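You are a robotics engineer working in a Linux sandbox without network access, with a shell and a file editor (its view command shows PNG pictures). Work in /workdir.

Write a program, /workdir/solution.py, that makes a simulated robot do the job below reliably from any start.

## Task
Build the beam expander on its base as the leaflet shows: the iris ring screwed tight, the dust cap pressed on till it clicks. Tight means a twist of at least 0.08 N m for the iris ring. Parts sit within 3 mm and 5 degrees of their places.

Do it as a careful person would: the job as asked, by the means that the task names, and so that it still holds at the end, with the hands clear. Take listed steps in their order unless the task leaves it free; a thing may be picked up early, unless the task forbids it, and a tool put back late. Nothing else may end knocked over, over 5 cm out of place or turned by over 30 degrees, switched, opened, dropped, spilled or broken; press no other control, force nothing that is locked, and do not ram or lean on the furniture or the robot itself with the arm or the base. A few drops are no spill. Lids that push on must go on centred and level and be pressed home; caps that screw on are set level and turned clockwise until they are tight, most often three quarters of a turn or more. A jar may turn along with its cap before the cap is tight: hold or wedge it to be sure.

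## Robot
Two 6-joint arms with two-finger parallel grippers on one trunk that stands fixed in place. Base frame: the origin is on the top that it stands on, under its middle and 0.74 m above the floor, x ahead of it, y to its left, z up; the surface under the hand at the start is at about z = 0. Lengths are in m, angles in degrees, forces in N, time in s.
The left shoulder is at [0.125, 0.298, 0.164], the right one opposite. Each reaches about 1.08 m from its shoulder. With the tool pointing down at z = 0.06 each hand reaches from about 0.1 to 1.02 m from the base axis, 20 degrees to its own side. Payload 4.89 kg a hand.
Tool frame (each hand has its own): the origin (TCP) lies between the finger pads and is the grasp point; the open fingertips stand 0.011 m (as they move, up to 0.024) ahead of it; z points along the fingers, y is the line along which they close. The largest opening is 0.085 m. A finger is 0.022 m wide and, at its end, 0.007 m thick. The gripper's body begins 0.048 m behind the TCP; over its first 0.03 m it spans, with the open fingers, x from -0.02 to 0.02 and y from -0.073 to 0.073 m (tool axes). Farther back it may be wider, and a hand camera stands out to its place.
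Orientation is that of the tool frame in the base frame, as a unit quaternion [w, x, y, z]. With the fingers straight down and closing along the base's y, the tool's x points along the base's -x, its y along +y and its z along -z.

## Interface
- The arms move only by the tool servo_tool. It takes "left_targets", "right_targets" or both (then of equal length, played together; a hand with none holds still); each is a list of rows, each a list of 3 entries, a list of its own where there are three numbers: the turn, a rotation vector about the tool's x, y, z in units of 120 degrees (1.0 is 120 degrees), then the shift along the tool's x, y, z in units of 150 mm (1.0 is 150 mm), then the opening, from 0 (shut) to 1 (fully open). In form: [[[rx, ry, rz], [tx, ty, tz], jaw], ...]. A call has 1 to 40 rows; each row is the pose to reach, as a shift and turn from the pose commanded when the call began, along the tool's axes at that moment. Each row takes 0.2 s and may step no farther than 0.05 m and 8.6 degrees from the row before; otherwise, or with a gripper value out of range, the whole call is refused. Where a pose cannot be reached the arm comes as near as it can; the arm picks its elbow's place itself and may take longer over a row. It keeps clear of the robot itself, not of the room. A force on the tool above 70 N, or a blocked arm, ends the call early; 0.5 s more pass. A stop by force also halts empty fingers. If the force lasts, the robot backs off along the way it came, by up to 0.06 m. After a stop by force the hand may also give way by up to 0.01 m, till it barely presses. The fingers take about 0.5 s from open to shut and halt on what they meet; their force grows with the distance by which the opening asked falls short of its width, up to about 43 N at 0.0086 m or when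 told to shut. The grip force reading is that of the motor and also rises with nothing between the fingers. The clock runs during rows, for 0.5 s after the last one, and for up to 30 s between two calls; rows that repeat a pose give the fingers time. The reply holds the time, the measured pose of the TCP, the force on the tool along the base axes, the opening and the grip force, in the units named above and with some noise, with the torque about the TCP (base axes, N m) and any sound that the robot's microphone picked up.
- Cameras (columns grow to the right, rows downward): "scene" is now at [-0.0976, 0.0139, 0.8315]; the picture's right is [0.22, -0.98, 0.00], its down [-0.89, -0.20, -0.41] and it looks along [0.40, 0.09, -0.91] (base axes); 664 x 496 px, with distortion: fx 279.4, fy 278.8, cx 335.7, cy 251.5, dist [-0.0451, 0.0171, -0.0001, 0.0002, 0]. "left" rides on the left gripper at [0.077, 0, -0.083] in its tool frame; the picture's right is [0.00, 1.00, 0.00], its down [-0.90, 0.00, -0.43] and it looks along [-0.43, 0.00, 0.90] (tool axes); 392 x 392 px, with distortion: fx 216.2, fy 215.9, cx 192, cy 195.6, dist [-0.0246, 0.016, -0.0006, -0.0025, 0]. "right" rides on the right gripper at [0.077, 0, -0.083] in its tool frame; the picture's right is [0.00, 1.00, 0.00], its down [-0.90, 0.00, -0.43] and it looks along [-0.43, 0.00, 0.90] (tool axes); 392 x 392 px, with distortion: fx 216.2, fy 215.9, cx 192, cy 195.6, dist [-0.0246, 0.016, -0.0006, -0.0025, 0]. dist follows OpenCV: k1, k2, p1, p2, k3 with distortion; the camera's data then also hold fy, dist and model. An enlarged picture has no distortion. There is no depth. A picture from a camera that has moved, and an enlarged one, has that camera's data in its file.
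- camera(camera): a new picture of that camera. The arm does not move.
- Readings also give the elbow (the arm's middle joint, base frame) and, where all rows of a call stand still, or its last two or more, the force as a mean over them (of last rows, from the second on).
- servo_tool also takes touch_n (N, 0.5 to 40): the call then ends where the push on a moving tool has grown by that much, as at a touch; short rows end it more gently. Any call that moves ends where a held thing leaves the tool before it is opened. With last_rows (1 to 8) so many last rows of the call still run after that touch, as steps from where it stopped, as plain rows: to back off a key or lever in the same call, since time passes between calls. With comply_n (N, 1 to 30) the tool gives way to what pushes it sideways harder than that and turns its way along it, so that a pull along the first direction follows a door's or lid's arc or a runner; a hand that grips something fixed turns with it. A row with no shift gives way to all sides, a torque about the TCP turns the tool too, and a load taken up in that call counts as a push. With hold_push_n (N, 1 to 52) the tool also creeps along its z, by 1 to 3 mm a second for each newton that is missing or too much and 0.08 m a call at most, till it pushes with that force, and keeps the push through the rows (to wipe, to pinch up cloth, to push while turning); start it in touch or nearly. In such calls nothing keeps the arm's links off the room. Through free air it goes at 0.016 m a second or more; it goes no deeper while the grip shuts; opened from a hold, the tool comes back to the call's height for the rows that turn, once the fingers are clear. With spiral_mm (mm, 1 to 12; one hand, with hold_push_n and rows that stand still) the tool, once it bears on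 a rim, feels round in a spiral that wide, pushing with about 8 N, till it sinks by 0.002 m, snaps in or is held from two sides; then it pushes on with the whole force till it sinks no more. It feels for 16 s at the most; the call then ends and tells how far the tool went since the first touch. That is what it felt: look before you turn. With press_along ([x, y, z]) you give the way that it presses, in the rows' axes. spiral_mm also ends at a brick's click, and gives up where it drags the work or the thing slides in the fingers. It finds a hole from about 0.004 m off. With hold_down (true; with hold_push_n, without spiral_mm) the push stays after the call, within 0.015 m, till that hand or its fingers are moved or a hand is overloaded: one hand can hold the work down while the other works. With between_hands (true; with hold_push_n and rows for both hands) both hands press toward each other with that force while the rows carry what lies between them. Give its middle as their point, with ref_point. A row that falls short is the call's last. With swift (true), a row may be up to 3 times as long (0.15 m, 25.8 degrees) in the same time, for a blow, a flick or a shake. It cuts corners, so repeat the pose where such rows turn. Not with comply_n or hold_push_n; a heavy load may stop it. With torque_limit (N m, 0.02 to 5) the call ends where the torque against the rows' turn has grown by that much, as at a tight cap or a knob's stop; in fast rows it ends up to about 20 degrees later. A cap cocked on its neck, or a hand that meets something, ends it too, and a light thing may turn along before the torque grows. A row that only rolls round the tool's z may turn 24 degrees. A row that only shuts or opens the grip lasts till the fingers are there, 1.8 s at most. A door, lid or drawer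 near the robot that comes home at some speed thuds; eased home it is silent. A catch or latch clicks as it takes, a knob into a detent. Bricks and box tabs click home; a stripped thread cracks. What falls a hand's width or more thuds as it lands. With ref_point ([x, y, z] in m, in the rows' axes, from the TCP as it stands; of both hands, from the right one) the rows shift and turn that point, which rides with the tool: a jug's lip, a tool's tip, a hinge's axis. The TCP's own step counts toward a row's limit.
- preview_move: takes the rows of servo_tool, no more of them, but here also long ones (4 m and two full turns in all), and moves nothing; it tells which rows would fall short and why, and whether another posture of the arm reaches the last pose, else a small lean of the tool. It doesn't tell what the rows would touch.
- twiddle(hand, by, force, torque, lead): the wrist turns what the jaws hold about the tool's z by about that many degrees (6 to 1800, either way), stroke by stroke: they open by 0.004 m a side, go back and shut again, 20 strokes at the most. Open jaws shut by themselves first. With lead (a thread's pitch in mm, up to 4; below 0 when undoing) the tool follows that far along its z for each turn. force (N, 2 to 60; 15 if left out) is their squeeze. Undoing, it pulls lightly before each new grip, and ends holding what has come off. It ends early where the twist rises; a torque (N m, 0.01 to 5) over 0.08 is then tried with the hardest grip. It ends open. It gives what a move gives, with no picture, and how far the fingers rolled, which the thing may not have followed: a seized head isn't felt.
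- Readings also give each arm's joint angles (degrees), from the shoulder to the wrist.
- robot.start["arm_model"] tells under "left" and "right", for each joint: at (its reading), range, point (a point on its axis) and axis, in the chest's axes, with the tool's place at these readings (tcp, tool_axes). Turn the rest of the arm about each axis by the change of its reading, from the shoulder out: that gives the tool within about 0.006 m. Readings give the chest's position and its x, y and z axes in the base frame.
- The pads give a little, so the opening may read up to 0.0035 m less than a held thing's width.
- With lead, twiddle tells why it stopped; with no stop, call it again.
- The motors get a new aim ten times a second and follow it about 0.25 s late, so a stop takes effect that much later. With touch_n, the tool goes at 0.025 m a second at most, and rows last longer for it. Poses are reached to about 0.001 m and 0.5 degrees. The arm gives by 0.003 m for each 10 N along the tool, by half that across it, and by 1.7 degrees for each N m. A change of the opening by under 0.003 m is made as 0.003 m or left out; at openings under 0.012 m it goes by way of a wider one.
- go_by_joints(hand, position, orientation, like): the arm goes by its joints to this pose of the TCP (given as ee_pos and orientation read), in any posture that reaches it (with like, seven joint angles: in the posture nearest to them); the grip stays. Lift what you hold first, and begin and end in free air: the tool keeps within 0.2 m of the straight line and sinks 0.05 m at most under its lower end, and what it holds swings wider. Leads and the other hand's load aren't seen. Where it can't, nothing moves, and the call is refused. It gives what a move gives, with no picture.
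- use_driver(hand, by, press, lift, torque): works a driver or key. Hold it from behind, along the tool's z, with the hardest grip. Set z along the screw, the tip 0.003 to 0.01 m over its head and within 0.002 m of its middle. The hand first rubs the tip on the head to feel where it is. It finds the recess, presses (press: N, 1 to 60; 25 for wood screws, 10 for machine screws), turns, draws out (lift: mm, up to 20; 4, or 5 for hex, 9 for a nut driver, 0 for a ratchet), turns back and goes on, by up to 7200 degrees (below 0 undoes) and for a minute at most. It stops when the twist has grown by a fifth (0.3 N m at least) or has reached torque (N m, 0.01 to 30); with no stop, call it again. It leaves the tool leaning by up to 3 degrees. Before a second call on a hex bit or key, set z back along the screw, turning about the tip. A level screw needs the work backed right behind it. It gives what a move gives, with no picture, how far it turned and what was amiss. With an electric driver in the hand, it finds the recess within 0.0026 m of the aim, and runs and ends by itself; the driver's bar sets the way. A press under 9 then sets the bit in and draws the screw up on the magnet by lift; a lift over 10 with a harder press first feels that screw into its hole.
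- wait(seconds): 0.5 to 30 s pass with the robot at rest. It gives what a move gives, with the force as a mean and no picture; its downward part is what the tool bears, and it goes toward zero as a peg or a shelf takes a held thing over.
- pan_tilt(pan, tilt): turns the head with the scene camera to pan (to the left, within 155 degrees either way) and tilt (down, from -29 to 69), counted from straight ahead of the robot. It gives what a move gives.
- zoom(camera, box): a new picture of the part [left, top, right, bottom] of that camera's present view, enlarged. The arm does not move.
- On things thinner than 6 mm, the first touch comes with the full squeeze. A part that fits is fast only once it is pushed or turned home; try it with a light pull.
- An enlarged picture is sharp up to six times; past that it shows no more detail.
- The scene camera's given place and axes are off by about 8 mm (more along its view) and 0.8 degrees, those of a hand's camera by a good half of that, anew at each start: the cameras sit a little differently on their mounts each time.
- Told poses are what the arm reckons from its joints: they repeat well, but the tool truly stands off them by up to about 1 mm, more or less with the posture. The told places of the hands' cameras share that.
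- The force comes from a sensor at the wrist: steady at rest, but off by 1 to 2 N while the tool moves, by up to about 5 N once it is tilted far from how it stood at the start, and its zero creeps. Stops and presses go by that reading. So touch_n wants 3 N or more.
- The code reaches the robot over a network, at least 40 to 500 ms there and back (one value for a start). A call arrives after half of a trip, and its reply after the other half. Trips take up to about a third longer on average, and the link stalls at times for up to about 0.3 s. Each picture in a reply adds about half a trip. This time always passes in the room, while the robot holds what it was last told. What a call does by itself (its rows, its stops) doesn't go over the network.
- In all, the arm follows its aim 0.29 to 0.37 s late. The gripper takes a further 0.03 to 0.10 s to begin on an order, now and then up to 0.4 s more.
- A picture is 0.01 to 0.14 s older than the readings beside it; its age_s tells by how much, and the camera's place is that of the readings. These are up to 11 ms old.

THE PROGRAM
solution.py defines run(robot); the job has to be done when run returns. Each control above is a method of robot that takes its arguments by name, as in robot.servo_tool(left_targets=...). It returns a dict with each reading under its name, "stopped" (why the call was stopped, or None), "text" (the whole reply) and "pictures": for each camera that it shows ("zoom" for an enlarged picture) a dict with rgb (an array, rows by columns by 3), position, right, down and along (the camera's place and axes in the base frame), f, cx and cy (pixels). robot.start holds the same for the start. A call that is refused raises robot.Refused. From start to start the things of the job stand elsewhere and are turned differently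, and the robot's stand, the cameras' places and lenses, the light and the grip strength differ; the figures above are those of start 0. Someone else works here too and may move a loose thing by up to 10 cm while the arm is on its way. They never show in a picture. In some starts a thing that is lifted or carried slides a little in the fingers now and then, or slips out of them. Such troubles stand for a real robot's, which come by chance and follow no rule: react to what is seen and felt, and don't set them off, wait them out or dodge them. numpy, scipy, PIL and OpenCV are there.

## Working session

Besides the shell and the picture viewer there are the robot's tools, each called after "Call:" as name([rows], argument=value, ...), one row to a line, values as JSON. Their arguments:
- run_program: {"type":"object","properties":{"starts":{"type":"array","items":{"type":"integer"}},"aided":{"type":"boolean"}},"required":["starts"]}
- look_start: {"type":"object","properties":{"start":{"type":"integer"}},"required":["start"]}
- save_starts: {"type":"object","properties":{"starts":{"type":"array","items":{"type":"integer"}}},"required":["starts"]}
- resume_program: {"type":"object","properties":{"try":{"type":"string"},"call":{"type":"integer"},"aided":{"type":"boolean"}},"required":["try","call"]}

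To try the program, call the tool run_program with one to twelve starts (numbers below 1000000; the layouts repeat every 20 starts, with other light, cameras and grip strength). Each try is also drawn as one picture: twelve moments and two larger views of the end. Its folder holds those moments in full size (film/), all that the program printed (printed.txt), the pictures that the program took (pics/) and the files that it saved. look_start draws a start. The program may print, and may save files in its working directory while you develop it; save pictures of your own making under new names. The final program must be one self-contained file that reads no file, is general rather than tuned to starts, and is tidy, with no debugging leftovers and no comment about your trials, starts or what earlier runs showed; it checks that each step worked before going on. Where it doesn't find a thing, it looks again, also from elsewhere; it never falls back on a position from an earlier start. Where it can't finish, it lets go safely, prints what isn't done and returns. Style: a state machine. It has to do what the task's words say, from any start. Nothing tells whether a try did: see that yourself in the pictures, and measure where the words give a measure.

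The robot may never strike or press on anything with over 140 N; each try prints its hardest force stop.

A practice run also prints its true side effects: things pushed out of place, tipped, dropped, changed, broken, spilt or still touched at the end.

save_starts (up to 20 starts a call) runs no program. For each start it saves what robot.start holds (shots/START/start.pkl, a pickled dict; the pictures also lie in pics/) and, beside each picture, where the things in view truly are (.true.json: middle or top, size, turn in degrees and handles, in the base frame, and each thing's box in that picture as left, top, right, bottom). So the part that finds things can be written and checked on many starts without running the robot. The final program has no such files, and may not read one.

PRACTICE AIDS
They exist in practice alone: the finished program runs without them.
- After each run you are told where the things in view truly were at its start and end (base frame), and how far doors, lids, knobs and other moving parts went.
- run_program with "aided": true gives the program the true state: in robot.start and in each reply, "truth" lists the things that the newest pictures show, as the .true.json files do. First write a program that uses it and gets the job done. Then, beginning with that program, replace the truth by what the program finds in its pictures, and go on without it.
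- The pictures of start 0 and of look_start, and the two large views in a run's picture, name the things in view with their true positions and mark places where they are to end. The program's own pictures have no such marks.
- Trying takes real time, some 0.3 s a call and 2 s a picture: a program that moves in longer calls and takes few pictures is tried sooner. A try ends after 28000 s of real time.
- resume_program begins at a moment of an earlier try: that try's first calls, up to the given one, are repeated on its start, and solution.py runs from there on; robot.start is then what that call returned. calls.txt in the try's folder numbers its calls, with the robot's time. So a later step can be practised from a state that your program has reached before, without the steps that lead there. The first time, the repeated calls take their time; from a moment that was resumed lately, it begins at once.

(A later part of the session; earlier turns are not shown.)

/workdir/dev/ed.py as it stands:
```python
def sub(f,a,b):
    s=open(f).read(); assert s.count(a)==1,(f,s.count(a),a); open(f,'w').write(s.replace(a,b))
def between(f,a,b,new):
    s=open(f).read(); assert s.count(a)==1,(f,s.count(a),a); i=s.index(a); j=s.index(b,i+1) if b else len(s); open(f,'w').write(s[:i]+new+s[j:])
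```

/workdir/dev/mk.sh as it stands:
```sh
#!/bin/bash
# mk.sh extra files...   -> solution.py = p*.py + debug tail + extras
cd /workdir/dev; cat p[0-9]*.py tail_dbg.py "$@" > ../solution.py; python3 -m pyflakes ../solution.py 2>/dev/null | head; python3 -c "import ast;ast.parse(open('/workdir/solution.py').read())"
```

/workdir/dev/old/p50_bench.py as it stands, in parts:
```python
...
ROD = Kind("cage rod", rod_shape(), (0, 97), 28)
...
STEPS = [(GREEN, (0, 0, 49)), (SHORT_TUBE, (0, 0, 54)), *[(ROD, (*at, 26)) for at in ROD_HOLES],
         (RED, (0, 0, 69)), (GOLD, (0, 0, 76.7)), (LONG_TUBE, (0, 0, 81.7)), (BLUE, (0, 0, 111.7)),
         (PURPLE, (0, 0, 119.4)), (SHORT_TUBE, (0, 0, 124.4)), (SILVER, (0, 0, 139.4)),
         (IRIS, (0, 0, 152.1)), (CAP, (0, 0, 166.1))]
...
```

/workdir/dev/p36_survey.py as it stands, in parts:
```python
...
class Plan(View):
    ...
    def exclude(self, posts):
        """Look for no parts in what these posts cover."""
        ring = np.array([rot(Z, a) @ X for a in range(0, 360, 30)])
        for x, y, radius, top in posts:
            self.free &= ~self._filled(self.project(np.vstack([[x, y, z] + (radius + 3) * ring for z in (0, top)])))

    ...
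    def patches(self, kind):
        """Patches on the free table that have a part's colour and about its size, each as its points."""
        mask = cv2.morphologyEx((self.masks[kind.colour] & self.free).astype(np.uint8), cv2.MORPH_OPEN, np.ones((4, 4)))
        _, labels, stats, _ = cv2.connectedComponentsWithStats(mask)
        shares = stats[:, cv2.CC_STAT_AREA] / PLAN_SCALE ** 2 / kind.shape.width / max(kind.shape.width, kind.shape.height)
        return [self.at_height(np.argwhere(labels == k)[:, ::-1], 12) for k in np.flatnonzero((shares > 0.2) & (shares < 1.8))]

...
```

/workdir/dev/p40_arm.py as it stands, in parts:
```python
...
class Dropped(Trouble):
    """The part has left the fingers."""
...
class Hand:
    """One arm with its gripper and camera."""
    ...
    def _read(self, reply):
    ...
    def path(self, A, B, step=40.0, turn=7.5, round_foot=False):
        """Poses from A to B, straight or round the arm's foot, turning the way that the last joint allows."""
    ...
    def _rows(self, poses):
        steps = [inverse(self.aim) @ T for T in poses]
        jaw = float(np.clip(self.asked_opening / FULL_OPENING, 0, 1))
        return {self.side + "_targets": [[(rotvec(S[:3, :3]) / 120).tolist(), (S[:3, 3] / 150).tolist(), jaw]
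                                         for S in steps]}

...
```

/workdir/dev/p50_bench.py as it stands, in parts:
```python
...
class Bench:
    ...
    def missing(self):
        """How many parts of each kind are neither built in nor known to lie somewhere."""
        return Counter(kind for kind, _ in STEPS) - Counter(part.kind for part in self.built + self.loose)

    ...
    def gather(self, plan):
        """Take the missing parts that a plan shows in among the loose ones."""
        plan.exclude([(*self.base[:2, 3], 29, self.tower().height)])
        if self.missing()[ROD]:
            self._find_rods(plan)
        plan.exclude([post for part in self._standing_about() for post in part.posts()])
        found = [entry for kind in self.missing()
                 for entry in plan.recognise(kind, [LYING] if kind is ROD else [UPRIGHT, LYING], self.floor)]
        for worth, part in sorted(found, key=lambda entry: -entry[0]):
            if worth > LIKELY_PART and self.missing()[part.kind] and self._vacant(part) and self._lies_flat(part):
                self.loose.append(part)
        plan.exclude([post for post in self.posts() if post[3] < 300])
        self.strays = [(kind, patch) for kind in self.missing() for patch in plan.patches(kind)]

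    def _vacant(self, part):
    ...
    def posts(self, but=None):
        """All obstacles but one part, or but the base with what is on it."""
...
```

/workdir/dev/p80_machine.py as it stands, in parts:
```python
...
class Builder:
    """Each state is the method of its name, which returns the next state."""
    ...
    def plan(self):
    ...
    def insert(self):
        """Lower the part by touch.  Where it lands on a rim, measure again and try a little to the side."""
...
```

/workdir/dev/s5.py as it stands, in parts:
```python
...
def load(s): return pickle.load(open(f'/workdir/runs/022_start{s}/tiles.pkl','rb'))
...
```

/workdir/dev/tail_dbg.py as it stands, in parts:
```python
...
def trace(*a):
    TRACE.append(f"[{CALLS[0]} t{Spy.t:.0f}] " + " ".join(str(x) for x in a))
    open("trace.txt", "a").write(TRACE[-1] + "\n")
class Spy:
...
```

View /workdir/runs/035_start25/over0.jpg

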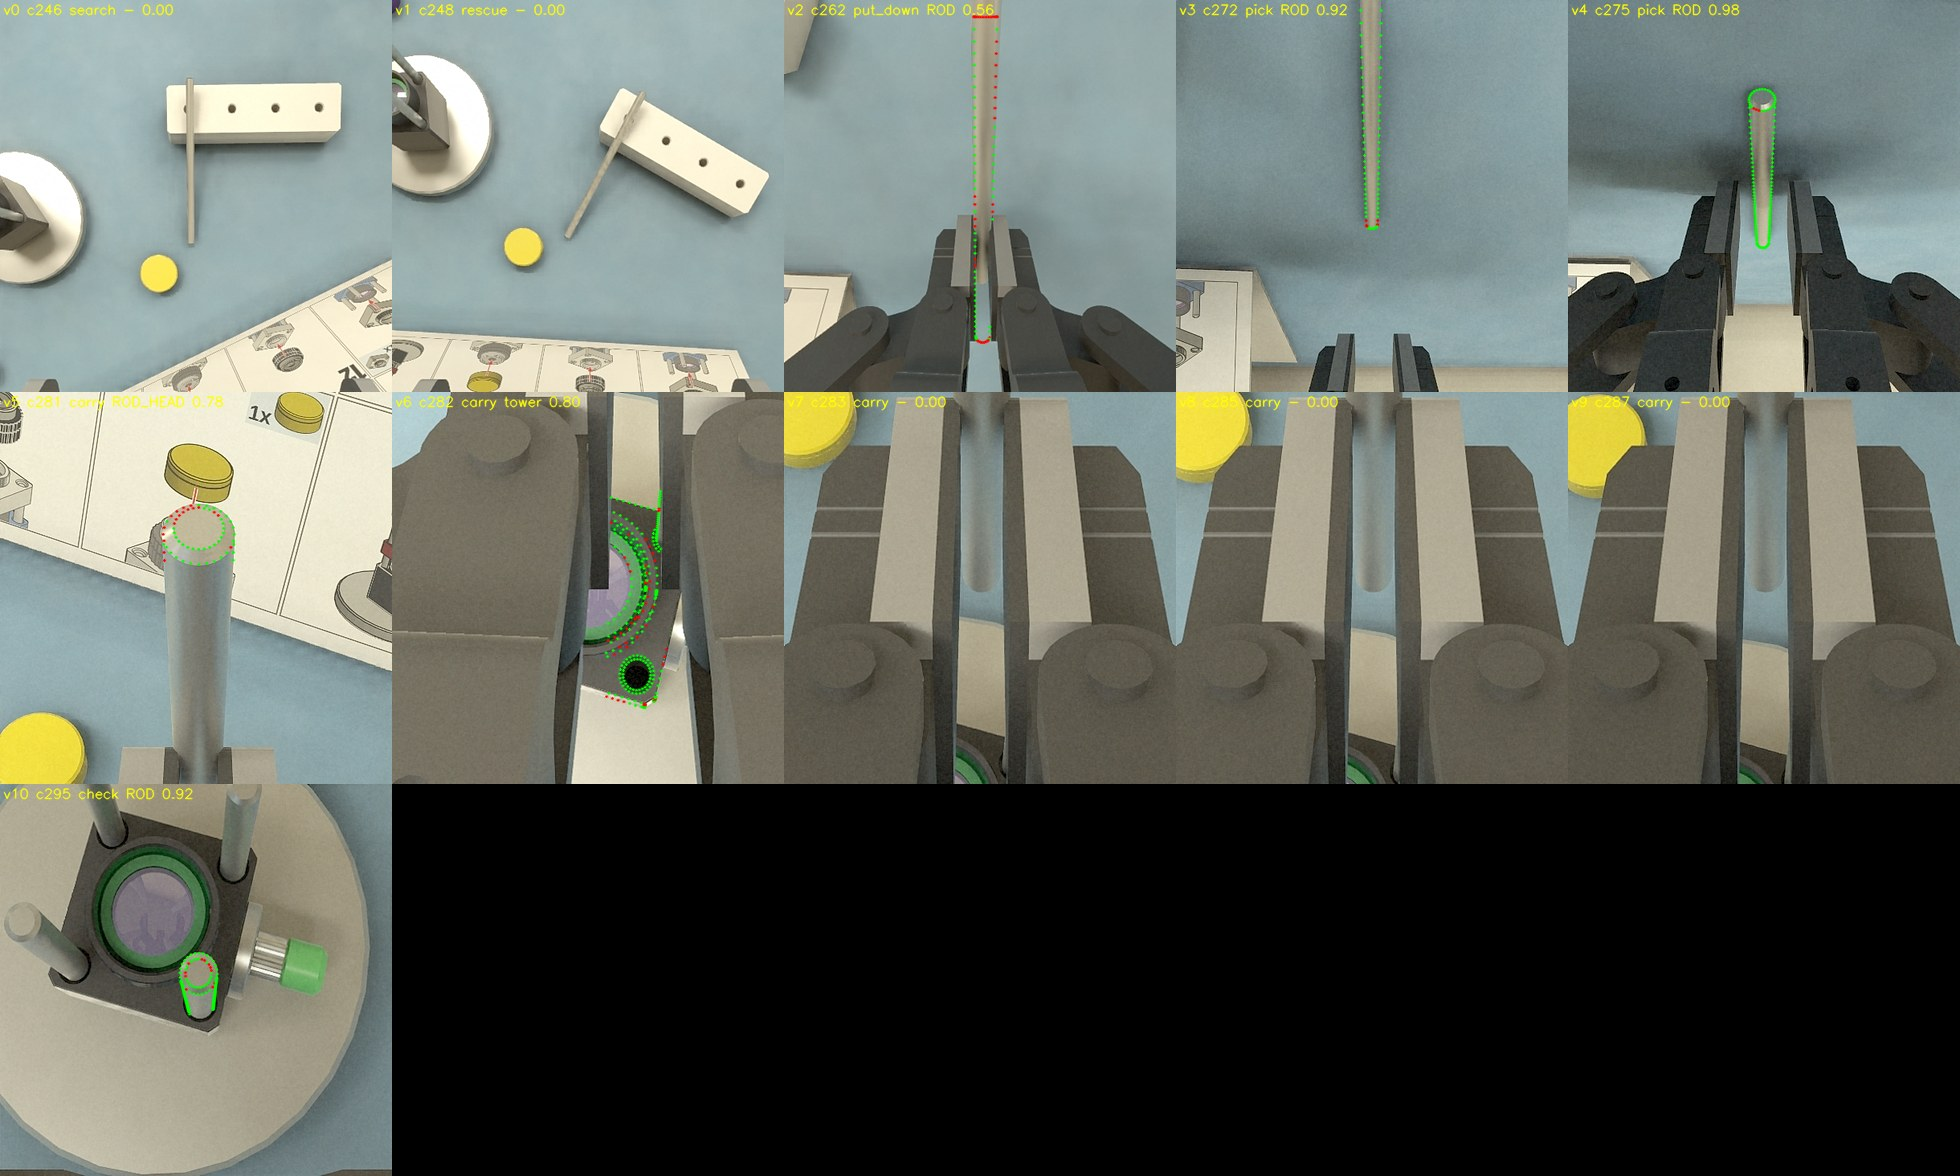

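```bash
cd /workdir/dev; cat > /tmp/e3.py <<'EOF'
import sys; sys.path.insert(0,'/workdir/dev')
from ed import *
import os; os.chdir('/workdir/dev')
sub('p50_bench.py','''        plan.exclude([post for post in self.posts() if post[3] < 300])
        self.strays = [(kind, patch) for kind in self.missing() for patch in plan.patches(kind)]
''','''        plan.exclude([post for post in self.posts() if 12 < post[3] < 300])
        self.strays = [(kind, patch) for kind in self.missing() if kind.colour != "pale" for patch in plan.patches(kind)]
        plan.exclude([(*self.base[:2, 3], 56, 12)])
        self.strays += [(kind, patch) for kind in self.missing() if kind.colour == "pale" for patch in plan.patches(kind)]
''')
EOF
python3 /tmp/e3.py
cat > inj.py <<'EOF'


# ---- practice only: let parts fall to exercise the recovery
INJ = dict(done=set(), b=None, rng=None, p=0.5, rod=1.0, steps=range(15))
_init = Builder.__init__
def _init2(self, robot):
    _init(self, robot); INJ["b"] = self
    INJ["rng"] = np.random.default_rng(int(robot.start["pictures"]["scene"]["rgb"].sum()))
Builder.__init__ = _init2
_play = Hand.play
def play(self, poses, **options):
    b = INJ["b"]
    if b is None or not self.load or options or Spy.state not in ("pick", "carry") or len(poses) < 5: return _play(self, poses, **options)
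    k, rng = len(b.bench.built), INJ["rng"]
    if k not in INJ:
        INJ[k] = ("pick" if rng.random() < 0.35 else "carry") if k in INJ["steps"] and rng.random() < (INJ["rod"] if self.load.kind is ROD else INJ["p"]) else None
    if INJ[k] != Spy.state: return _play(self, poses, **options)
    INJ[k] = None
    n = len(poses) - 1 if Spy.state == "pick" else int(np.clip(len(poses) * rng.uniform(0.2, 1.1), 1, len(poses) - 1))
    if n > 15: _play(self, poses[:n - 10]); poses, n = poses[n - 10:], 10
    rows = self._rows((poses + poses[-1:] * 2)[:n + 2])
    for row in rows[self.side + "_targets"][n - 1:]: row[2] = min(1.0, row[2] + 0.25)
    self._read(self.robot.servo_tool(**rows))
    self.aim, lost, self.load = self.pose, self.load, None
    _play(self, [self.aim] * 2)
    trace("  INJECT", Spy.state, "part at", (self.pose @ lost.pose)[:3, 3])
    raise Dropped(f"the {lost.kind.name} was let fall")
Hand.play = play
_survey = Builder.survey
def survey(self):
    r = _survey(self)
    k = len(self.bench.built)
    if self.lifted:
        t = self.robot.camera(camera="scene").get("truth") or []
        trace("    truth", [(1000 * np.array(x["centre"])).astype(int).tolist() + [x["tilt"]] for x in t if x["name"] == STEPS[k][0].name])
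    return r
Builder.survey = survey
EOF
./mk.sh inj.py
```

```text
(no output)
```

Call:
run_program(starts=[40,41,42,46], aided=true)

```text
start 40: the program ran to its end; ended at 2410 s after 1138 calls; force stops 0; side effects: none; picture: runs/036_start40/film.png
truly, at the start (base frame, m): fibre port base middle [0.155, 0.068, 0.027], turned -172.0 degrees; cage rod middle [0.384, 0.317, 0.067], turned -123.0 degrees; cage rod middle [0.365, 0.288, 0.067], turned -123.0 degrees; cage rod middle [0.347, 0.26, 0.067], turned -123.0 degrees; cage rod middle [0.328, 0.231, 0.067], turned -123.0 degrees; green lens cell middle [0.247, -0.228, 0.007], turned -37.0 degrees; short lens tube middle [0.247, 0.201, 0.008], turned 76.0 degrees; red cage plate middle [0.333, 0.109, 0.006], turned 96.0 degrees; gold waveplate cell middle [0.239, -0.124, 0.007], turned -30.0 degrees; long lens tube middle [0.264, 0.273, 0.015], turned -9.0 degrees; blue cage plate middle [0.416, -0.229, 0.006], turned 46.0 degrees; purple lens cell middle [0.34, -0.121, 0.007], turned 94.0 degrees; short lens tube middle [0.163, -0.067, 0.008], turned -81.0 degrees; silver end plate middle [0.378, 0.452, 0.01], turned 163.0 degrees; iris ring middle [0.126, -0.159, 0.011], turned -82.0 degrees; dust cap middle [0.342, 0.015, 0.007], turned -131.0 degrees
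truly, at the end (base frame, m): fibre port base middle [0.155, 0.068, 0.027], turned -172.0 degrees; cage rod middle [0.172, 0.055, 0.089], turned 23.0 degrees; cage rod middle [0.138, 0.08, 0.089], turned 173.0 degrees; cage rod middle [0.169, 0.085, 0.089], turned -23.0 degrees; cage rod middle [0.142, 0.051, 0.089], turned -142.0 degrees; short lens tube middle [0.247, 0.201, 0.008], turned 76.0 degrees; red cage plate middle [0.155, 0.067, 0.075], turned -83.0 degrees; gold waveplate cell middle [0.155, 0.067, 0.084], turned 2.0 degrees; long lens tube middle [0.155, 0.067, 0.097], turned 27.0 degrees; blue cage plate middle [0.172, 0.084, 0.11], turned 56.0 degrees; purple lens cell middle [0.34, -0.121, 0.007], turned 94.0 degrees; silver end plate middle [0.378, 0.452, 0.01], turned 163.0 degrees; iris ring middle [0.126, -0.159, 0.011], turned -82.0 degrees; dust cap middle [0.342, 0.015, 0.007], turned -131.0 degrees
the green lens cell was let fall
the short lens tube was let fall
the cage rod was let fall
the cage rod was let fall
the cage rod was let fall
the cage rod was let fall
the cage rod is not where it was
there is no way to take the cage rod
the cage rod does not go in
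the cage rod does not go in
the gold waveplate cell was let fall
the blue cage plate was let fall
the base is not where it was
the fingers did not get the blue cage plate
the base is not where it was
the base is not where it was
the base is not where it was
the base is not where it was
the base is not where it was
the base is not where it was
the base is not where it was
the base is not where it was
there is no way to take the fallen blue cage plate
the fingers did not get the blue cage plate
the base is not where it was
not done: blue cage plate
not done: purple lens cell
not done: short lens tube
not done: silver end plate
not done: iris ring
not done: dust cap
calls 1138 looks 181 MB 473 cpu 368

start 41: the program ran to its end; ended at 1958 s after 953 calls; force stops 0; side effects: none; picture: runs/036_start41/film.png
truly, at the start (base frame, m): fibre port base middle [0.183, 0.041, 0.027], turned 24.0 degrees; cage rod middle [0.356, 0.291, 0.067], turned -99.0 degrees; cage rod middle [0.351, 0.257, 0.067], turned -99.0 degrees; cage rod middle [0.345, 0.224, 0.067], turned -99.0 degrees; cage rod middle [0.34, 0.19, 0.067], turned -99.0 degrees; green lens cell middle [0.12, -0.107, 0.007], turned -17.0 degrees; short lens tube middle [0.384, 0.102, 0.008], turned -152.0 degrees; red cage plate middle [0.244, 0.218, 0.006], turned 65.0 degrees; gold waveplate cell middle [0.145, -0.245, 0.007], turned 112.0 degrees; long lens tube middle [0.241, -0.396, 0.015], turned 12.0 degrees; blue cage plate middle [0.332, -0.002, 0.006], turned 162.0 degrees; purple lens cell middle [0.313, -0.168, 0.007], turned -54.0 degrees; short lens tube middle [0.338, -0.081, 0.008], turned 101.0 degrees; silver end plate middle [0.17, 0.236, 0.01], turned 78.0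 degrees; iris ring middle [0.44, -0.123, 0.011], turned 101.0 degrees; dust cap middle [0.19, -0.133, 0.007], turned -92.0 degrees
truly, at the end (base frame, m): fibre port base middle [0.183, 0.04, 0.027], turned 24.0 degrees; cage rod middle [0.163, 0.048, 0.089], turned 99.0 degrees; cage rod middle [0.203, 0.033, 0.089], turned -151.0 degrees; cage rod middle [0.191, 0.06, 0.089], turned -80.0 degrees; cage rod middle [0.176, 0.021, 0.089], turned -66.0 degrees; short lens tube middle [0.183, 0.04, 0.061], turned -142.0 degrees; red cage plate middle [0.183, 0.04, 0.075], turned -65.0 degrees; long lens tube middle [0.183, 0.04, 0.097], turned -99.0 degrees; blue cage plate middle [0.183, 0.04, 0.118], turned -156.0 degrees; purple lens cell middle [0.184, 0.041, 0.126], turned -59.0 degrees; short lens tube middle [0.184, 0.04, 0.132], turned 167.0 degrees; silver end plate middle [0.225, 0.088, 0.019], turned 44.0 degrees; iris ring middle [0.44, -0.123, 0.011], turned 101.0 degrees; dust cap middle [0.19, -0.133, 0.007], turned -92.0 degrees; rod stand middle [0.348, 0.241, 0.013], turned -99.0 degrees; expander leaflet middle [0.592, -0.028, 0.133], turned -90.0 degrees
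the cage rod was let fall
the fingers did not get the cage rod
the cage rod was let fall
the cage rod was let fall
the fingers did not get the cage rod
the cage rod was let fall
the base is not where it was
the cage rod does not go in
the cage rod slipped out of the fingers
the red cage plate was let fall
the blue cage plate was let fall
the short lens tube was let fall
the silver end plate was let fall
there is no way to take the fallen silver end plate
the base is not where it was
there is no way to take the fallen silver end plate
Traceback (most recent call last):
  File "solution.py", line 2089, in run
    Builder(robot).run()
    ~~~~~~~~~~~~~~~~~~^^
  File "solution.py", line 1613, in run
    state = getattr(self, state.name.lower())()
  File "solution.py", line 2071, in wrapped
    r = _f(self)
  File "solution.py", line 1756, in rescue
    self.move, opening = plan_rescue(bench, kind, self.strays()[0])
                                                  ~~~~~~~~~~~~~^^^
IndexError: list index out of range
Traceback (most recent call last):
  File "solution.py", line 2089, in run
    Builder(robot).run()
    ~~~~~~~~~~~~~~~~~~^^
  File "solution.py", line 1613, in run
    state = getattr(self, state.name.lower())()
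  File "solution.py", line 2071, in wrapped
    r = _f(self)
  File "solution.py", line 1756, in rescue
    self.move, opening = plan_rescue(bench, kind, self.strays()[0])
                                                  ~~~~~~~~~~~~~^^^
IndexError: list index out of range

calls 953 looks 170 MB 470 cpu 254

start 42: the program ran to its end; ended at 2388 s after 1071 calls; force stops 0; side effects: none; picture: runs/036_start42/film.png
truly, at the start (base frame, m): fibre port base middle [0.416, -0.145, 0.027], turned 81.0 degrees; cage rod middle [0.386, 0.218, 0.067], turned -65.0 degrees; cage rod middle [0.4, 0.188, 0.067], turned -65.0 degrees; cage rod middle [0.414, 0.157, 0.067], turned -65.0 degrees; cage rod middle [0.428, 0.126, 0.067], turned -65.0 degrees; green lens cell middle [0.36, 0.008, 0.007], turned 97.0 degrees; short lens tube middle [0.256, -0.176, 0.008], turned -11.0 degrees; red cage plate middle [0.228, -0.074, 0.006], turned -95.0 degrees; gold waveplate cell middle [0.288, 0.102, 0.007], turned 81.0 degrees; long lens tube middle [0.367, -0.287, 0.015], turned 83.0 degrees; blue cage plate middle [0.289, -0.403, 0.006], turned 145.0 degrees; purple lens cell middle [0.205, 0.015, 0.007], turned 155.0 degrees; short lens tube middle [0.146, -0.015, 0.008], turned -59.0 degrees; silver end plate middle [0.265, 0.211, 0.01], turned 42.0 degrees; iris ring middle [0.264, -0.278, 0.011], turned -22.0 degrees; dust cap middle [0.292, -0.045, 0.007], turned 166.0 degrees
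truly, at the end (base frame, m): fibre port base middle [0.416, -0.145, 0.027], turned 81.0 degrees; cage rod middle [0.399, -0.158, 0.089], turned 6.0 degrees; cage rod middle [0.428, -0.162, 0.089], turned -131.0 degrees; cage rod middle [0.403, -0.128, 0.089], turned -84.0 degrees; cage rod middle [0.45, 0.3, 0.003], turned 50.0 degrees; green lens cell middle [0.416, -0.145, 0.056], turned 119.0 degrees; short lens tube middle [0.415, -0.145, 0.062], turned -2.0 degrees; red cage plate middle [0.228, -0.074, 0.006], turned -95.0 degrees; gold waveplate cell middle [0.288, 0.102, 0.007], turned 81.0 degrees; long lens tube middle [0.367, -0.287, 0.015], turned 83.0 degrees; blue cage plate middle [0.289, -0.403, 0.006], turned 145.0 degrees; purple lens cell middle [0.205, 0.015, 0.007], turned 155.0 degrees; short lens tube middle [0.146, -0.015, 0.008], turned -59.0 degrees; silver end plate middle [0.265, 0.211, 0.01], turned 42.0 degrees; iris ring middle [0.264, -0.278, 0.011], turned -22.0 degrees; dust cap middle [0.292, -0.045, 0.007], turned 166.0 degrees
the green lens cell was let fall
the green lens cell is not where it was
the short lens tube was let fall
the cage rod was let fall
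the cage rod was let fall
the cage rod is not where it was
the cage rod was let fall
the cage rod does not go in
the cage rod does not go in
the cage rod slipped out of the fingers
the cage rod was let fall
the cage rod does not go in
the cage rod is not seen in the fingers
the cage rod slipped out of the fingers
the cage rod slipped out of the fingers
not done: cage rod
not done: red cage plate
not done: gold waveplate cell
not done: long lens tube
not done: blue cage plate
not done: purple lens cell
not done: short lens tube
not done: silver end plate
not done: iris ring
not done: dust cap
calls 1071 looks 255 MB 533 cpu 496

start 46: the program ran to its end; ended at 2791 s after 1287 calls; force stops 1, the hardest at 78 N; side effects: none; picture: runs/036_start46/film.png
truly, at the start (base frame, m): fibre port base middle [0.357, -0.059, 0.027], turned -164.0 degrees; cage rod middle [0.272, 0.25, 0.067], turned -75.0 degrees; cage rod middle [0.281, 0.217, 0.067], turned -75.0 degrees; cage rod middle [0.29, 0.184, 0.067], turned -75.0 degrees; cage rod middle [0.299, 0.151, 0.067], turned -75.0 degrees; short lens tube middle [0.095, 0.219, 0.008], turned 137.0 degrees; red cage plate middle [0.161, -0.103, 0.006], turned 55.0 degrees; gold waveplate cell middle [0.279, -0.372, 0.007], turned 162.0 degrees; long lens tube middle [0.344, -0.373, 0.015], turned -153.0 degrees; blue cage plate middle [0.177, -0.031, 0.006], turned 15.0 degrees; purple lens cell middle [0.285, -0.241, 0.007], turned -13.0 degrees; short lens tube middle [0.073, -0.07, 0.008], turned -76.0 degrees; silver end plate middle [0.463, 0.249, 0.01], turned -131.0 degrees; iris ring middle [0.33, -0.294, 0.011], turned -15.0 degrees; dust cap middle [0.239, -0.139, 0.007],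 turned 81.0 degrees; expander leaflet middle [0.555, -0.061, 0.133], turned -87.0 degrees
truly, at the end (base frame, m): fibre port base middle [0.357, -0.059, 0.027], turned -164.0 degrees; cage rod middle [0.347, -0.078, 0.089], turned -103.0 degrees; cage rod middle [0.338, -0.049, 0.089], turned -29.0 degrees; red cage plate middle [0.357, -0.059, 0.075], turned -164.0 degrees; long lens tube middle [0.357, -0.059, 0.097], turned -120.0 degrees; blue cage plate middle [0.357, -0.059, 0.118], turned -74.0 degrees; short lens tube middle [0.073, -0.07, 0.008], turned -76.0 degrees; silver end plate middle [0.463, 0.249, 0.01], turned -131.0 degrees; iris ring middle [0.33, -0.294, 0.011], turned -15.0 degrees; dust cap middle [0.239, -0.139, 0.007], turned 81.0 degrees
the green lens cell was let fall
the cage rod was let fall
the cage rod was let fall
the cage rod was let fall
the cage rod is not where it was
the cage rod is not where it was
there is no way to take the cage rod
the cage rod was let fall
the gold waveplate cell was let fall
row 1 steps farther than a row can; nothing moved
the long lens tube was let fall
the purple lens cell was let fall
the left arm has no clear way
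the right arm fell short of its goal
the right arm has no clear way
the left arm was stopped: stopped in row 19 (left hand): the arm was blocked (forearm on something outside); the commanded pose is now the measured one
the right arm has no clear way
the purple lens cell is nowhere to be seen
the right arm has no clear way
the left arm was stopped: stopped in row 9 (left hand): the arm was blocked (hand on something outside); the commanded pose is now the measured one
the right arm has no clear way
the left arm was stopped: stopped in row 40 (left hand): the force on the tool passed its limit at 78 N (the readings are from after the stop); the commanded pose is now the measured one
the right arm has no clear way
the left arm fell short of its goal
the right arm has no clear way
the purple lens cell is nowhere to be seen
not done: purple lens cell
not done: short lens tube
not done: silver end plate
not done: iris ring
not done: dust cap
calls 1286 looks 270 MB 463 cpu 351
```

```bash
cd /workdir/dev; cat > ev.sh <<'EOF'
#!/bin/bash
# ev.sh RUN [from call] [to call]: events only
awk -v a=${2:-0} -v b=${3:-99999} '{c=substr($1,2)+0} c>=a && c<=b' /workdir/runs/$1/trace.txt | grep -v "feel False\|tower moved\|servo_tool | stopped in row.*touch\|servo_tool | stopped in row.*push\|servo_tool | heard: t[aih]\|\] PLAN\|\] RECOVER\|\] PICK\|\] CARRY\|\] INSERT\|\] CHECK\|\] SURVEY" | grep -v "${4:-load moved\|feel True}" | sed -E 's/loose \[.*\] base \[[^]]*\] /loose.. /; s/ +/ /g; s/ t[0-9]+\]/]/' | cut -c1-200
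EOF
chmod +x ev.sh; ./ev.sh 036_start46 60
```

```text
[64] move left [ 152.65 -285.89 7. ] pitch 0 yaw 0 tilt 0 0 seat cpu 0.7
[78] INJECT carry part at [ 256.23 -195.91 83.56]
[78] TROUBLE Dropped('the green lens cell was let fall') at [ 256.4 -196.1 113.9]
[97] truth [[200, -246, 7, 0]]
[97] loose.. missing [] strays []
[97] move left [ 200.92 -243.14 7. ] pitch 0 yaw -60 tilt 0 0 seat cpu 0.8
[142] seated True {'tower': 0.83, 'GREEN': 0.83}
[142] move right [ 97.9 217.58 7.5 ] pitch 0 yaw 75 tilt 0 0 seat cpu 1.9
[164] seated True {'tower': 0.8, 'SHORT_TUBE': 0.78}
[164] move right [274.23 249.2 66.5 ] pitch 0 yaw -270 tilt 0 0 seat cpu 4.8
[175] INJECT carry part at [368.03 -63.74 151.35]
[175] TROUBLE Dropped('the cage rod was let fall') at [367.6 -64. 272.3]
[194] truth [[427, 3, 3, 90], [281, 217, 67, 0], [290, 184, 67, 0], [299, 151, 67, 0]]
[194] loose.. missing [] strays []
[194] move right [283.01 216.38 66.5 ] pitch 0 yaw -270 tilt 0 0 seat cpu 3.8
[212] foot moved [-0.2 -0. -0. ]
[219] seated True {'ROD': 0.9}
[219] move right [291.91 183.57 66.5 ] pitch 0 yaw -270 tilt 0 0 seat cpu 2.6
[229] INJECT carry part at [355.15 37.31 172.96]
[229] TROUBLE Dropped('the cage rod was let fall') at [355.3 37.6 294.6]
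[248] truth [[427, 3, 3, 90], [347, -78, 89, 0], [346, 29, 12, 82], [299, 151, 67, 0]]
[248] loose.. missing ['cage rod'] strays [('cage', 593, 477, 404), ('cage', 383, 559, 2975), ('cage', 446, 117, 548), ('cage', 417, 14, 1588), ('cage', 342, 43, 1470)]
[248] INSPECT 3 cage rod right
[252] seated False {'ROD': 0.02}
[252] SEARCH 3 cage rod left
[254] loose.. missing [] strays []
[254] move left [301. 150.83 66.5 ] pitch 0 yaw -30 tilt 0 0 seat cpu 1.6
[270] foot moved [-0.3 -0.01 -0. ]
[278] seated True {'ROD': 0.99}
[278] move left [415.07 27.87 3. ] pitch 90 yaw -63 tilt -35 -35 RELAY cpu 0.2
[287] INJECT pick part at [445.17 -33.39 47.67]
[287] TROUBLE Dropped('the cage rod was let fall') at [409.9 35. 71.8]
[306] truth [[426, 4, 3, 90], [347, -78, 89, 0], [346, 29, 12, 82], [375, -70, 89, 0]]
[306] loose.. missing ['cage rod'] strays [('cage', 593, 477, 403), ('cage', 382, 559, 2943), ('cage', 446, 117, 547), ('cage', 416, 13, 1622), ('cage', 342, 43, 1495)]
[306] INSPECT 4 cage rod left
[310] seated False {'ROD': 0.06}
[310] SEARCH 4 cage rod left
[312] loose.. missing [] strays []
[312] move left [413.25 28.91 3. ] pitch 90 yaw -63 tilt -35 -35 RELAY cpu 0.3
[320] PUT_DOWN 4 cage rod left
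[326] move left [285. 45. 3.] pitch 90 yaw -1 tilt -35 55 seat cpu 0.4
[332] SEARCH 4 cage rod left
[334] loose.. missing [] strays []
[334] move left [263.28 45.52 3. ] pitch 90 yaw -180 tilt -35 55 seat cpu 0.4
[336] SEARCH 4 cage rod left
[338] loose.. missing [] strays []
[338] move left [289.18 47.26 3. ] pitch 90 yaw 1 tilt 0 0 RELAY cpu 0.4
[346] PUT_DOWN 4 cage rod left
[352] move right [195. 90. 3.] pitch 90 yaw -222 tilt -35 55 seat cpu 0.3
[372] foot moved [0. 0. 0.]
[380] seated True {'ROD': 0.93}
[380] TROUBLE Trouble('there is no way to take the cage rod') at [366. -57.2 254.7]
[398] loose.. missing ['cage rod'] strays [('cage', 593, 477, 404), ('cage', 383, 559, 2987), ('cage', 446, 117, 547), ('cage', 342, 44, 1469)]
[398] SEARCH 5 cage rod right
[402] loose.. missing ['cage rod'] strays [('cage', 450, 100, 1708), ('cage', 342, 42, 1385)]
[402] RESCUE 5 cage rod left
[416] rescued left [342.74 41.33 25.81] yaw -70 tilt 0 w 5.5
[416] PUT_DOWN 5 cage rod left
[422] move right [195. 90. 3.] pitch 90 yaw -220 tilt -35 55 seat cpu 0.2
[435] INJECT pick part at [156.87 122.09 48.28]
[435] TROUBLE Dropped('the cage rod was let fall') at [218.8 69.3 71.7]
[454] truth [[367, -41, 89, 0], [347, -78, 89, 0], [205, 81, 3, 90], [375, -70, 89, 0]]
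[454] loose.. missing [] strays []
[454] move right [207.7 80.32 3. ] pitch 90 yaw -40 tilt -35 55 seat cpu 0.2
[473] foot moved [ 0. -0. 0.]
[481] seated True {'ROD': 0.93}
[481] move right [ 162.25 -101.6 6.35] pitch 0 yaw -34 tilt 43 43 seat cpu 0.2
[501] seated True {'tower': 0.7, 'RED': 0.73}
[501] move left [ 278.21 -366.04 7. ] pitch 0 yaw -60 tilt 0 0 seat cpu 0.7
[515] INJECT carry part at [ 331.5 -204.16 160.64]
[515] TROUBLE Dropped('the gold waveplate cell was let fall') at [ 331.9 -205.2 195.2]
[518] TROUBLE Refused('row 1 steps farther than a row can; nothing moved') at [ 47.1 822.1 425. ]
[536] truth [[-28, -269, 13, 90]]
[536] loose.. missing [] strays []
[536] move right [ -24.73 -264.57 12.7 ] pitch 90 yaw -56 tilt -35 55 RELAY cpu 0.1
[546] PUT_DOWN 7 gold waveplate cell right
[553] move right [180. 90. 7.] pitch 0 yaw 65 tilt 0 0 seat cpu 1.3
[566] LET_IN 7 gold waveplate cell right
[571] seated True {'tower': 0.78, 'GOLD': 0.86}
[571] move right [ 342.08 -368.13 15. ] pitch 0 yaw -14 tilt 0 0 seat cpu 0.9
[580] INJECT pick part at [ 343.48 -373.42 44.93]
[580] TROUBLE Dropped('the long lens tube was let fall') at [ 343.8 -373.5 90.6]
[599] truth [[344, -374, 15, 0]]
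[599] loose.. missing [] strays []
[599] move right [ 342.67 -368.49 15. ] pitch 0 yaw -17 tilt 0 0 seat cpu 0.9
[619] seated True {'tower': 0.76, 'LONG_TUBE': 0.92}
[619] move right [178.07 -30.34 6.35] pitch 0 yaw -255 tilt 0 0 seat cpu 0.3
[637] seated True {'tower': 0.86, 'BLUE': 0.9}
[637] move right [ 284.93 -238.33 7. ] pitch 0 yaw 15 tilt 0 0 seat cpu 1.1
[648] INJECT carry part at [390.29 -49.64 161.01]
[648] TROUBLE Dropped('the purple lens cell was let fall') at [390.2 -49.6 191.6]
[667] truth []
[667] loose.. missing ['purple lens cell'] strays []
[667] INSPECT 10 purple lens cell right
[671] seated False {'tower': 0.73, 'PURPLE': 0.28}
[671] SEARCH 10 purple lens cell left
[700] TROUBLE Trouble('the left arm has no clear way') at [ 416.6 -349.7 175. ]
[719] truth []
[719] loose.. missing ['purple lens cell'] strays []
[719] INSPECT 10 purple lens cell left
[723] seated False {'tower': 0.76, 'PURPLE': 0.41}
[723] SEARCH 10 purple lens cell right
[740] servo_tool | right hand out of reach, approached as far as the arm can: row 7 (row 7: the arm would meet the robot's body; short by 0.023 m and 6.0 degrees)
[740] TROUBLE Trouble('the right arm fell short of its goal') at [ 204.1 -471. 184.5]
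[759] truth []
[759] loose.. missing ['purple lens cell'] strays []
[759] INSPECT 10 purple lens cell right
[763] seated False {'tower': 0.71, 'PURPLE': 0.24}
[763] SEARCH 10 purple lens cell left
[795] TROUBLE Trouble('the right arm has no clear way') at [380.2 186. 174.4]
[814] truth []
[814] loose.. missing ['purple lens cell'] strays []
[814] INSPECT 10 purple lens cell right
[818] seated False {'tower': 0.73, 'PURPLE': 0.27}
[818] SEARCH 10 purple lens cell left
[823] servo_tool | the left forearm leant on something, up to 72 N / stopped in row 19 (left hand): the arm was blocked (forearm on something outside); the commanded pose is now the measured one
[823] TROUBLE Trouble('the left arm was stopped: stopped in row 19 (left hand): the arm was blocked (forearm on something outside); the commanded pose is now the measured one') at [480.8 383.9 188.9]
[824] servo_tool | the left forearm leant on something, up to 17 N
[842] truth []
[842] loose.. missing ['purple lens cell'] strays []
[842] INSPECT 10 purple lens cell left
[846] seated False {'tower': 0.79, 'PURPLE': 0.5}
[846] SEARCH 10 purple lens cell right
[849] TROUBLE Trouble('the right arm has no clear way') at [481.4 280.5 223.3]
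[868] truth []
[868] loose.. missing ['purple lens cell'] strays []
[868] INSPECT 10 purple lens cell right
[872] seated False {'tower': 0.73, 'PURPLE': 0.3}
[872] SEARCH 10 purple lens cell left
[917] TROUBLE Trouble('the purple lens cell is nowhere to be seen') at [ -19.4 -586.5 173.9]
[936] truth []
[936] loose.. missing ['purple lens cell'] strays []
[936] INSPECT 10 purple lens cell right
[940] seated False {'tower': 0.8, 'PURPLE': 0.49}
[940] SEARCH 10 purple lens cell right
[976] TROUBLE Trouble('the right arm has no clear way') at [416.5 149.9 174.4]
[995] truth []
[995] loose.. missing ['purple lens cell'] strays []
[995] INSPECT 10 purple lens cell right
[999] seated False {'tower': 0.77, 'PURPLE': 0.27}
[999] SEARCH 10 purple lens cell left
[1001] servo_tool | the left forearm leant on something, up to 10 N
[1003] servo_tool | the left forearm leant on something, up to 4 N
[1008] servo_tool | the left wrist leant on something, up to 84 N / stopped in row 9 (left hand): the arm was blocked (hand on something outside); the commanded pose is now the measured one
[1008] TROUBLE Trouble('the left arm was stopped: stopped in row 9 (left hand): the arm was blocked (hand on something outside); the commanded pose is now the measured one') at [429.5 390.8 199.8]
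[1027] truth []
[1027] loose.. missing ['purple lens cell'] strays []
[1027] INSPECT 10 purple lens cell left
[1031] seated False {'tower': 0.77, 'PURPLE': 0.49}
[1031] SEARCH 10 purple lens cell right
[1039] TROUBLE Trouble('the right arm has no clear way') at [440.1 248.3 223. ]
[1059] truth []
[1059] loose.. missing ['purple lens cell'] strays []
[1059] INSPECT 10 purple lens cell right
[1063] seated False {'tower': 0.75, 'PURPLE': 0.45}
[1063] SEARCH 10 purple lens cell left
[1092] servo_tool | stopped in row 40 (left hand): the force on the tool passed its limit at 78 N (the readings are from after the stop); the commanded pose is now the measured one
[1092] TROUBLE Trouble('the left arm was stopped: stopped in row 40 (left hand): the force on the tool passed its limit at 78 N (the readings are from after the stop); the commanded pose is now the me
[1111] truth []
[1111] loose.. missing ['purple lens cell'] strays []
[1111] INSPECT 10 purple lens cell left
[1115] seated False {'tower': 0.79, 'PURPLE': 0.51}
[1115] SEARCH 10 purple lens cell right
[1118] TROUBLE Trouble('the right arm has no clear way') at [452.2 336. 174.9]
[1137] truth []
[1137] loose.. missing ['purple lens cell'] strays []
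[1137] INSPECT 10 purple lens cell right
[1141] seated False {'tower': 0.73, 'PURPLE': 0.34}
[1141] SEARCH 10 purple lens cell left
[1160] servo_tool | left hand out of reach, approached as far as the arm can: row 6 (row 6: the arm would meet the robot's body; short by 0.023 m and 5.0 degrees)
[1160] TROUBLE Trouble('the left arm fell short of its goal') at [204.7 402.7 212.3]
[1179] truth []
[1179] loose.. missing ['purple lens cell'] strays []
[1179] INSPECT 10 purple lens cell left
[1183] seated False {'tower': 0.76, 'PURPLE': 0.3}
[1183] SEARCH 10 purple lens cell right
[1191] TROUBLE Trouble('the right arm has no clear way') at [329.6 327.3 174.7]
[1210] truth []
[1210] loose.. missing ['purple lens cell'] strays []
[1210] INSPECT 10 purple lens cell right
[1214] seated False {'tower': 0.73, 'PURPLE': 0.23}
[1214] SEARCH 10 purple lens cell right
[1267] TROUBLE Trouble('the purple lens cell is nowhere to be seen') at [ 380.2 -586.4 174.5]
[1286] truth []
[1286] loose.. missing ['purple lens cell'] strays []
[1286] FINISH 10 purple lens cell right
```

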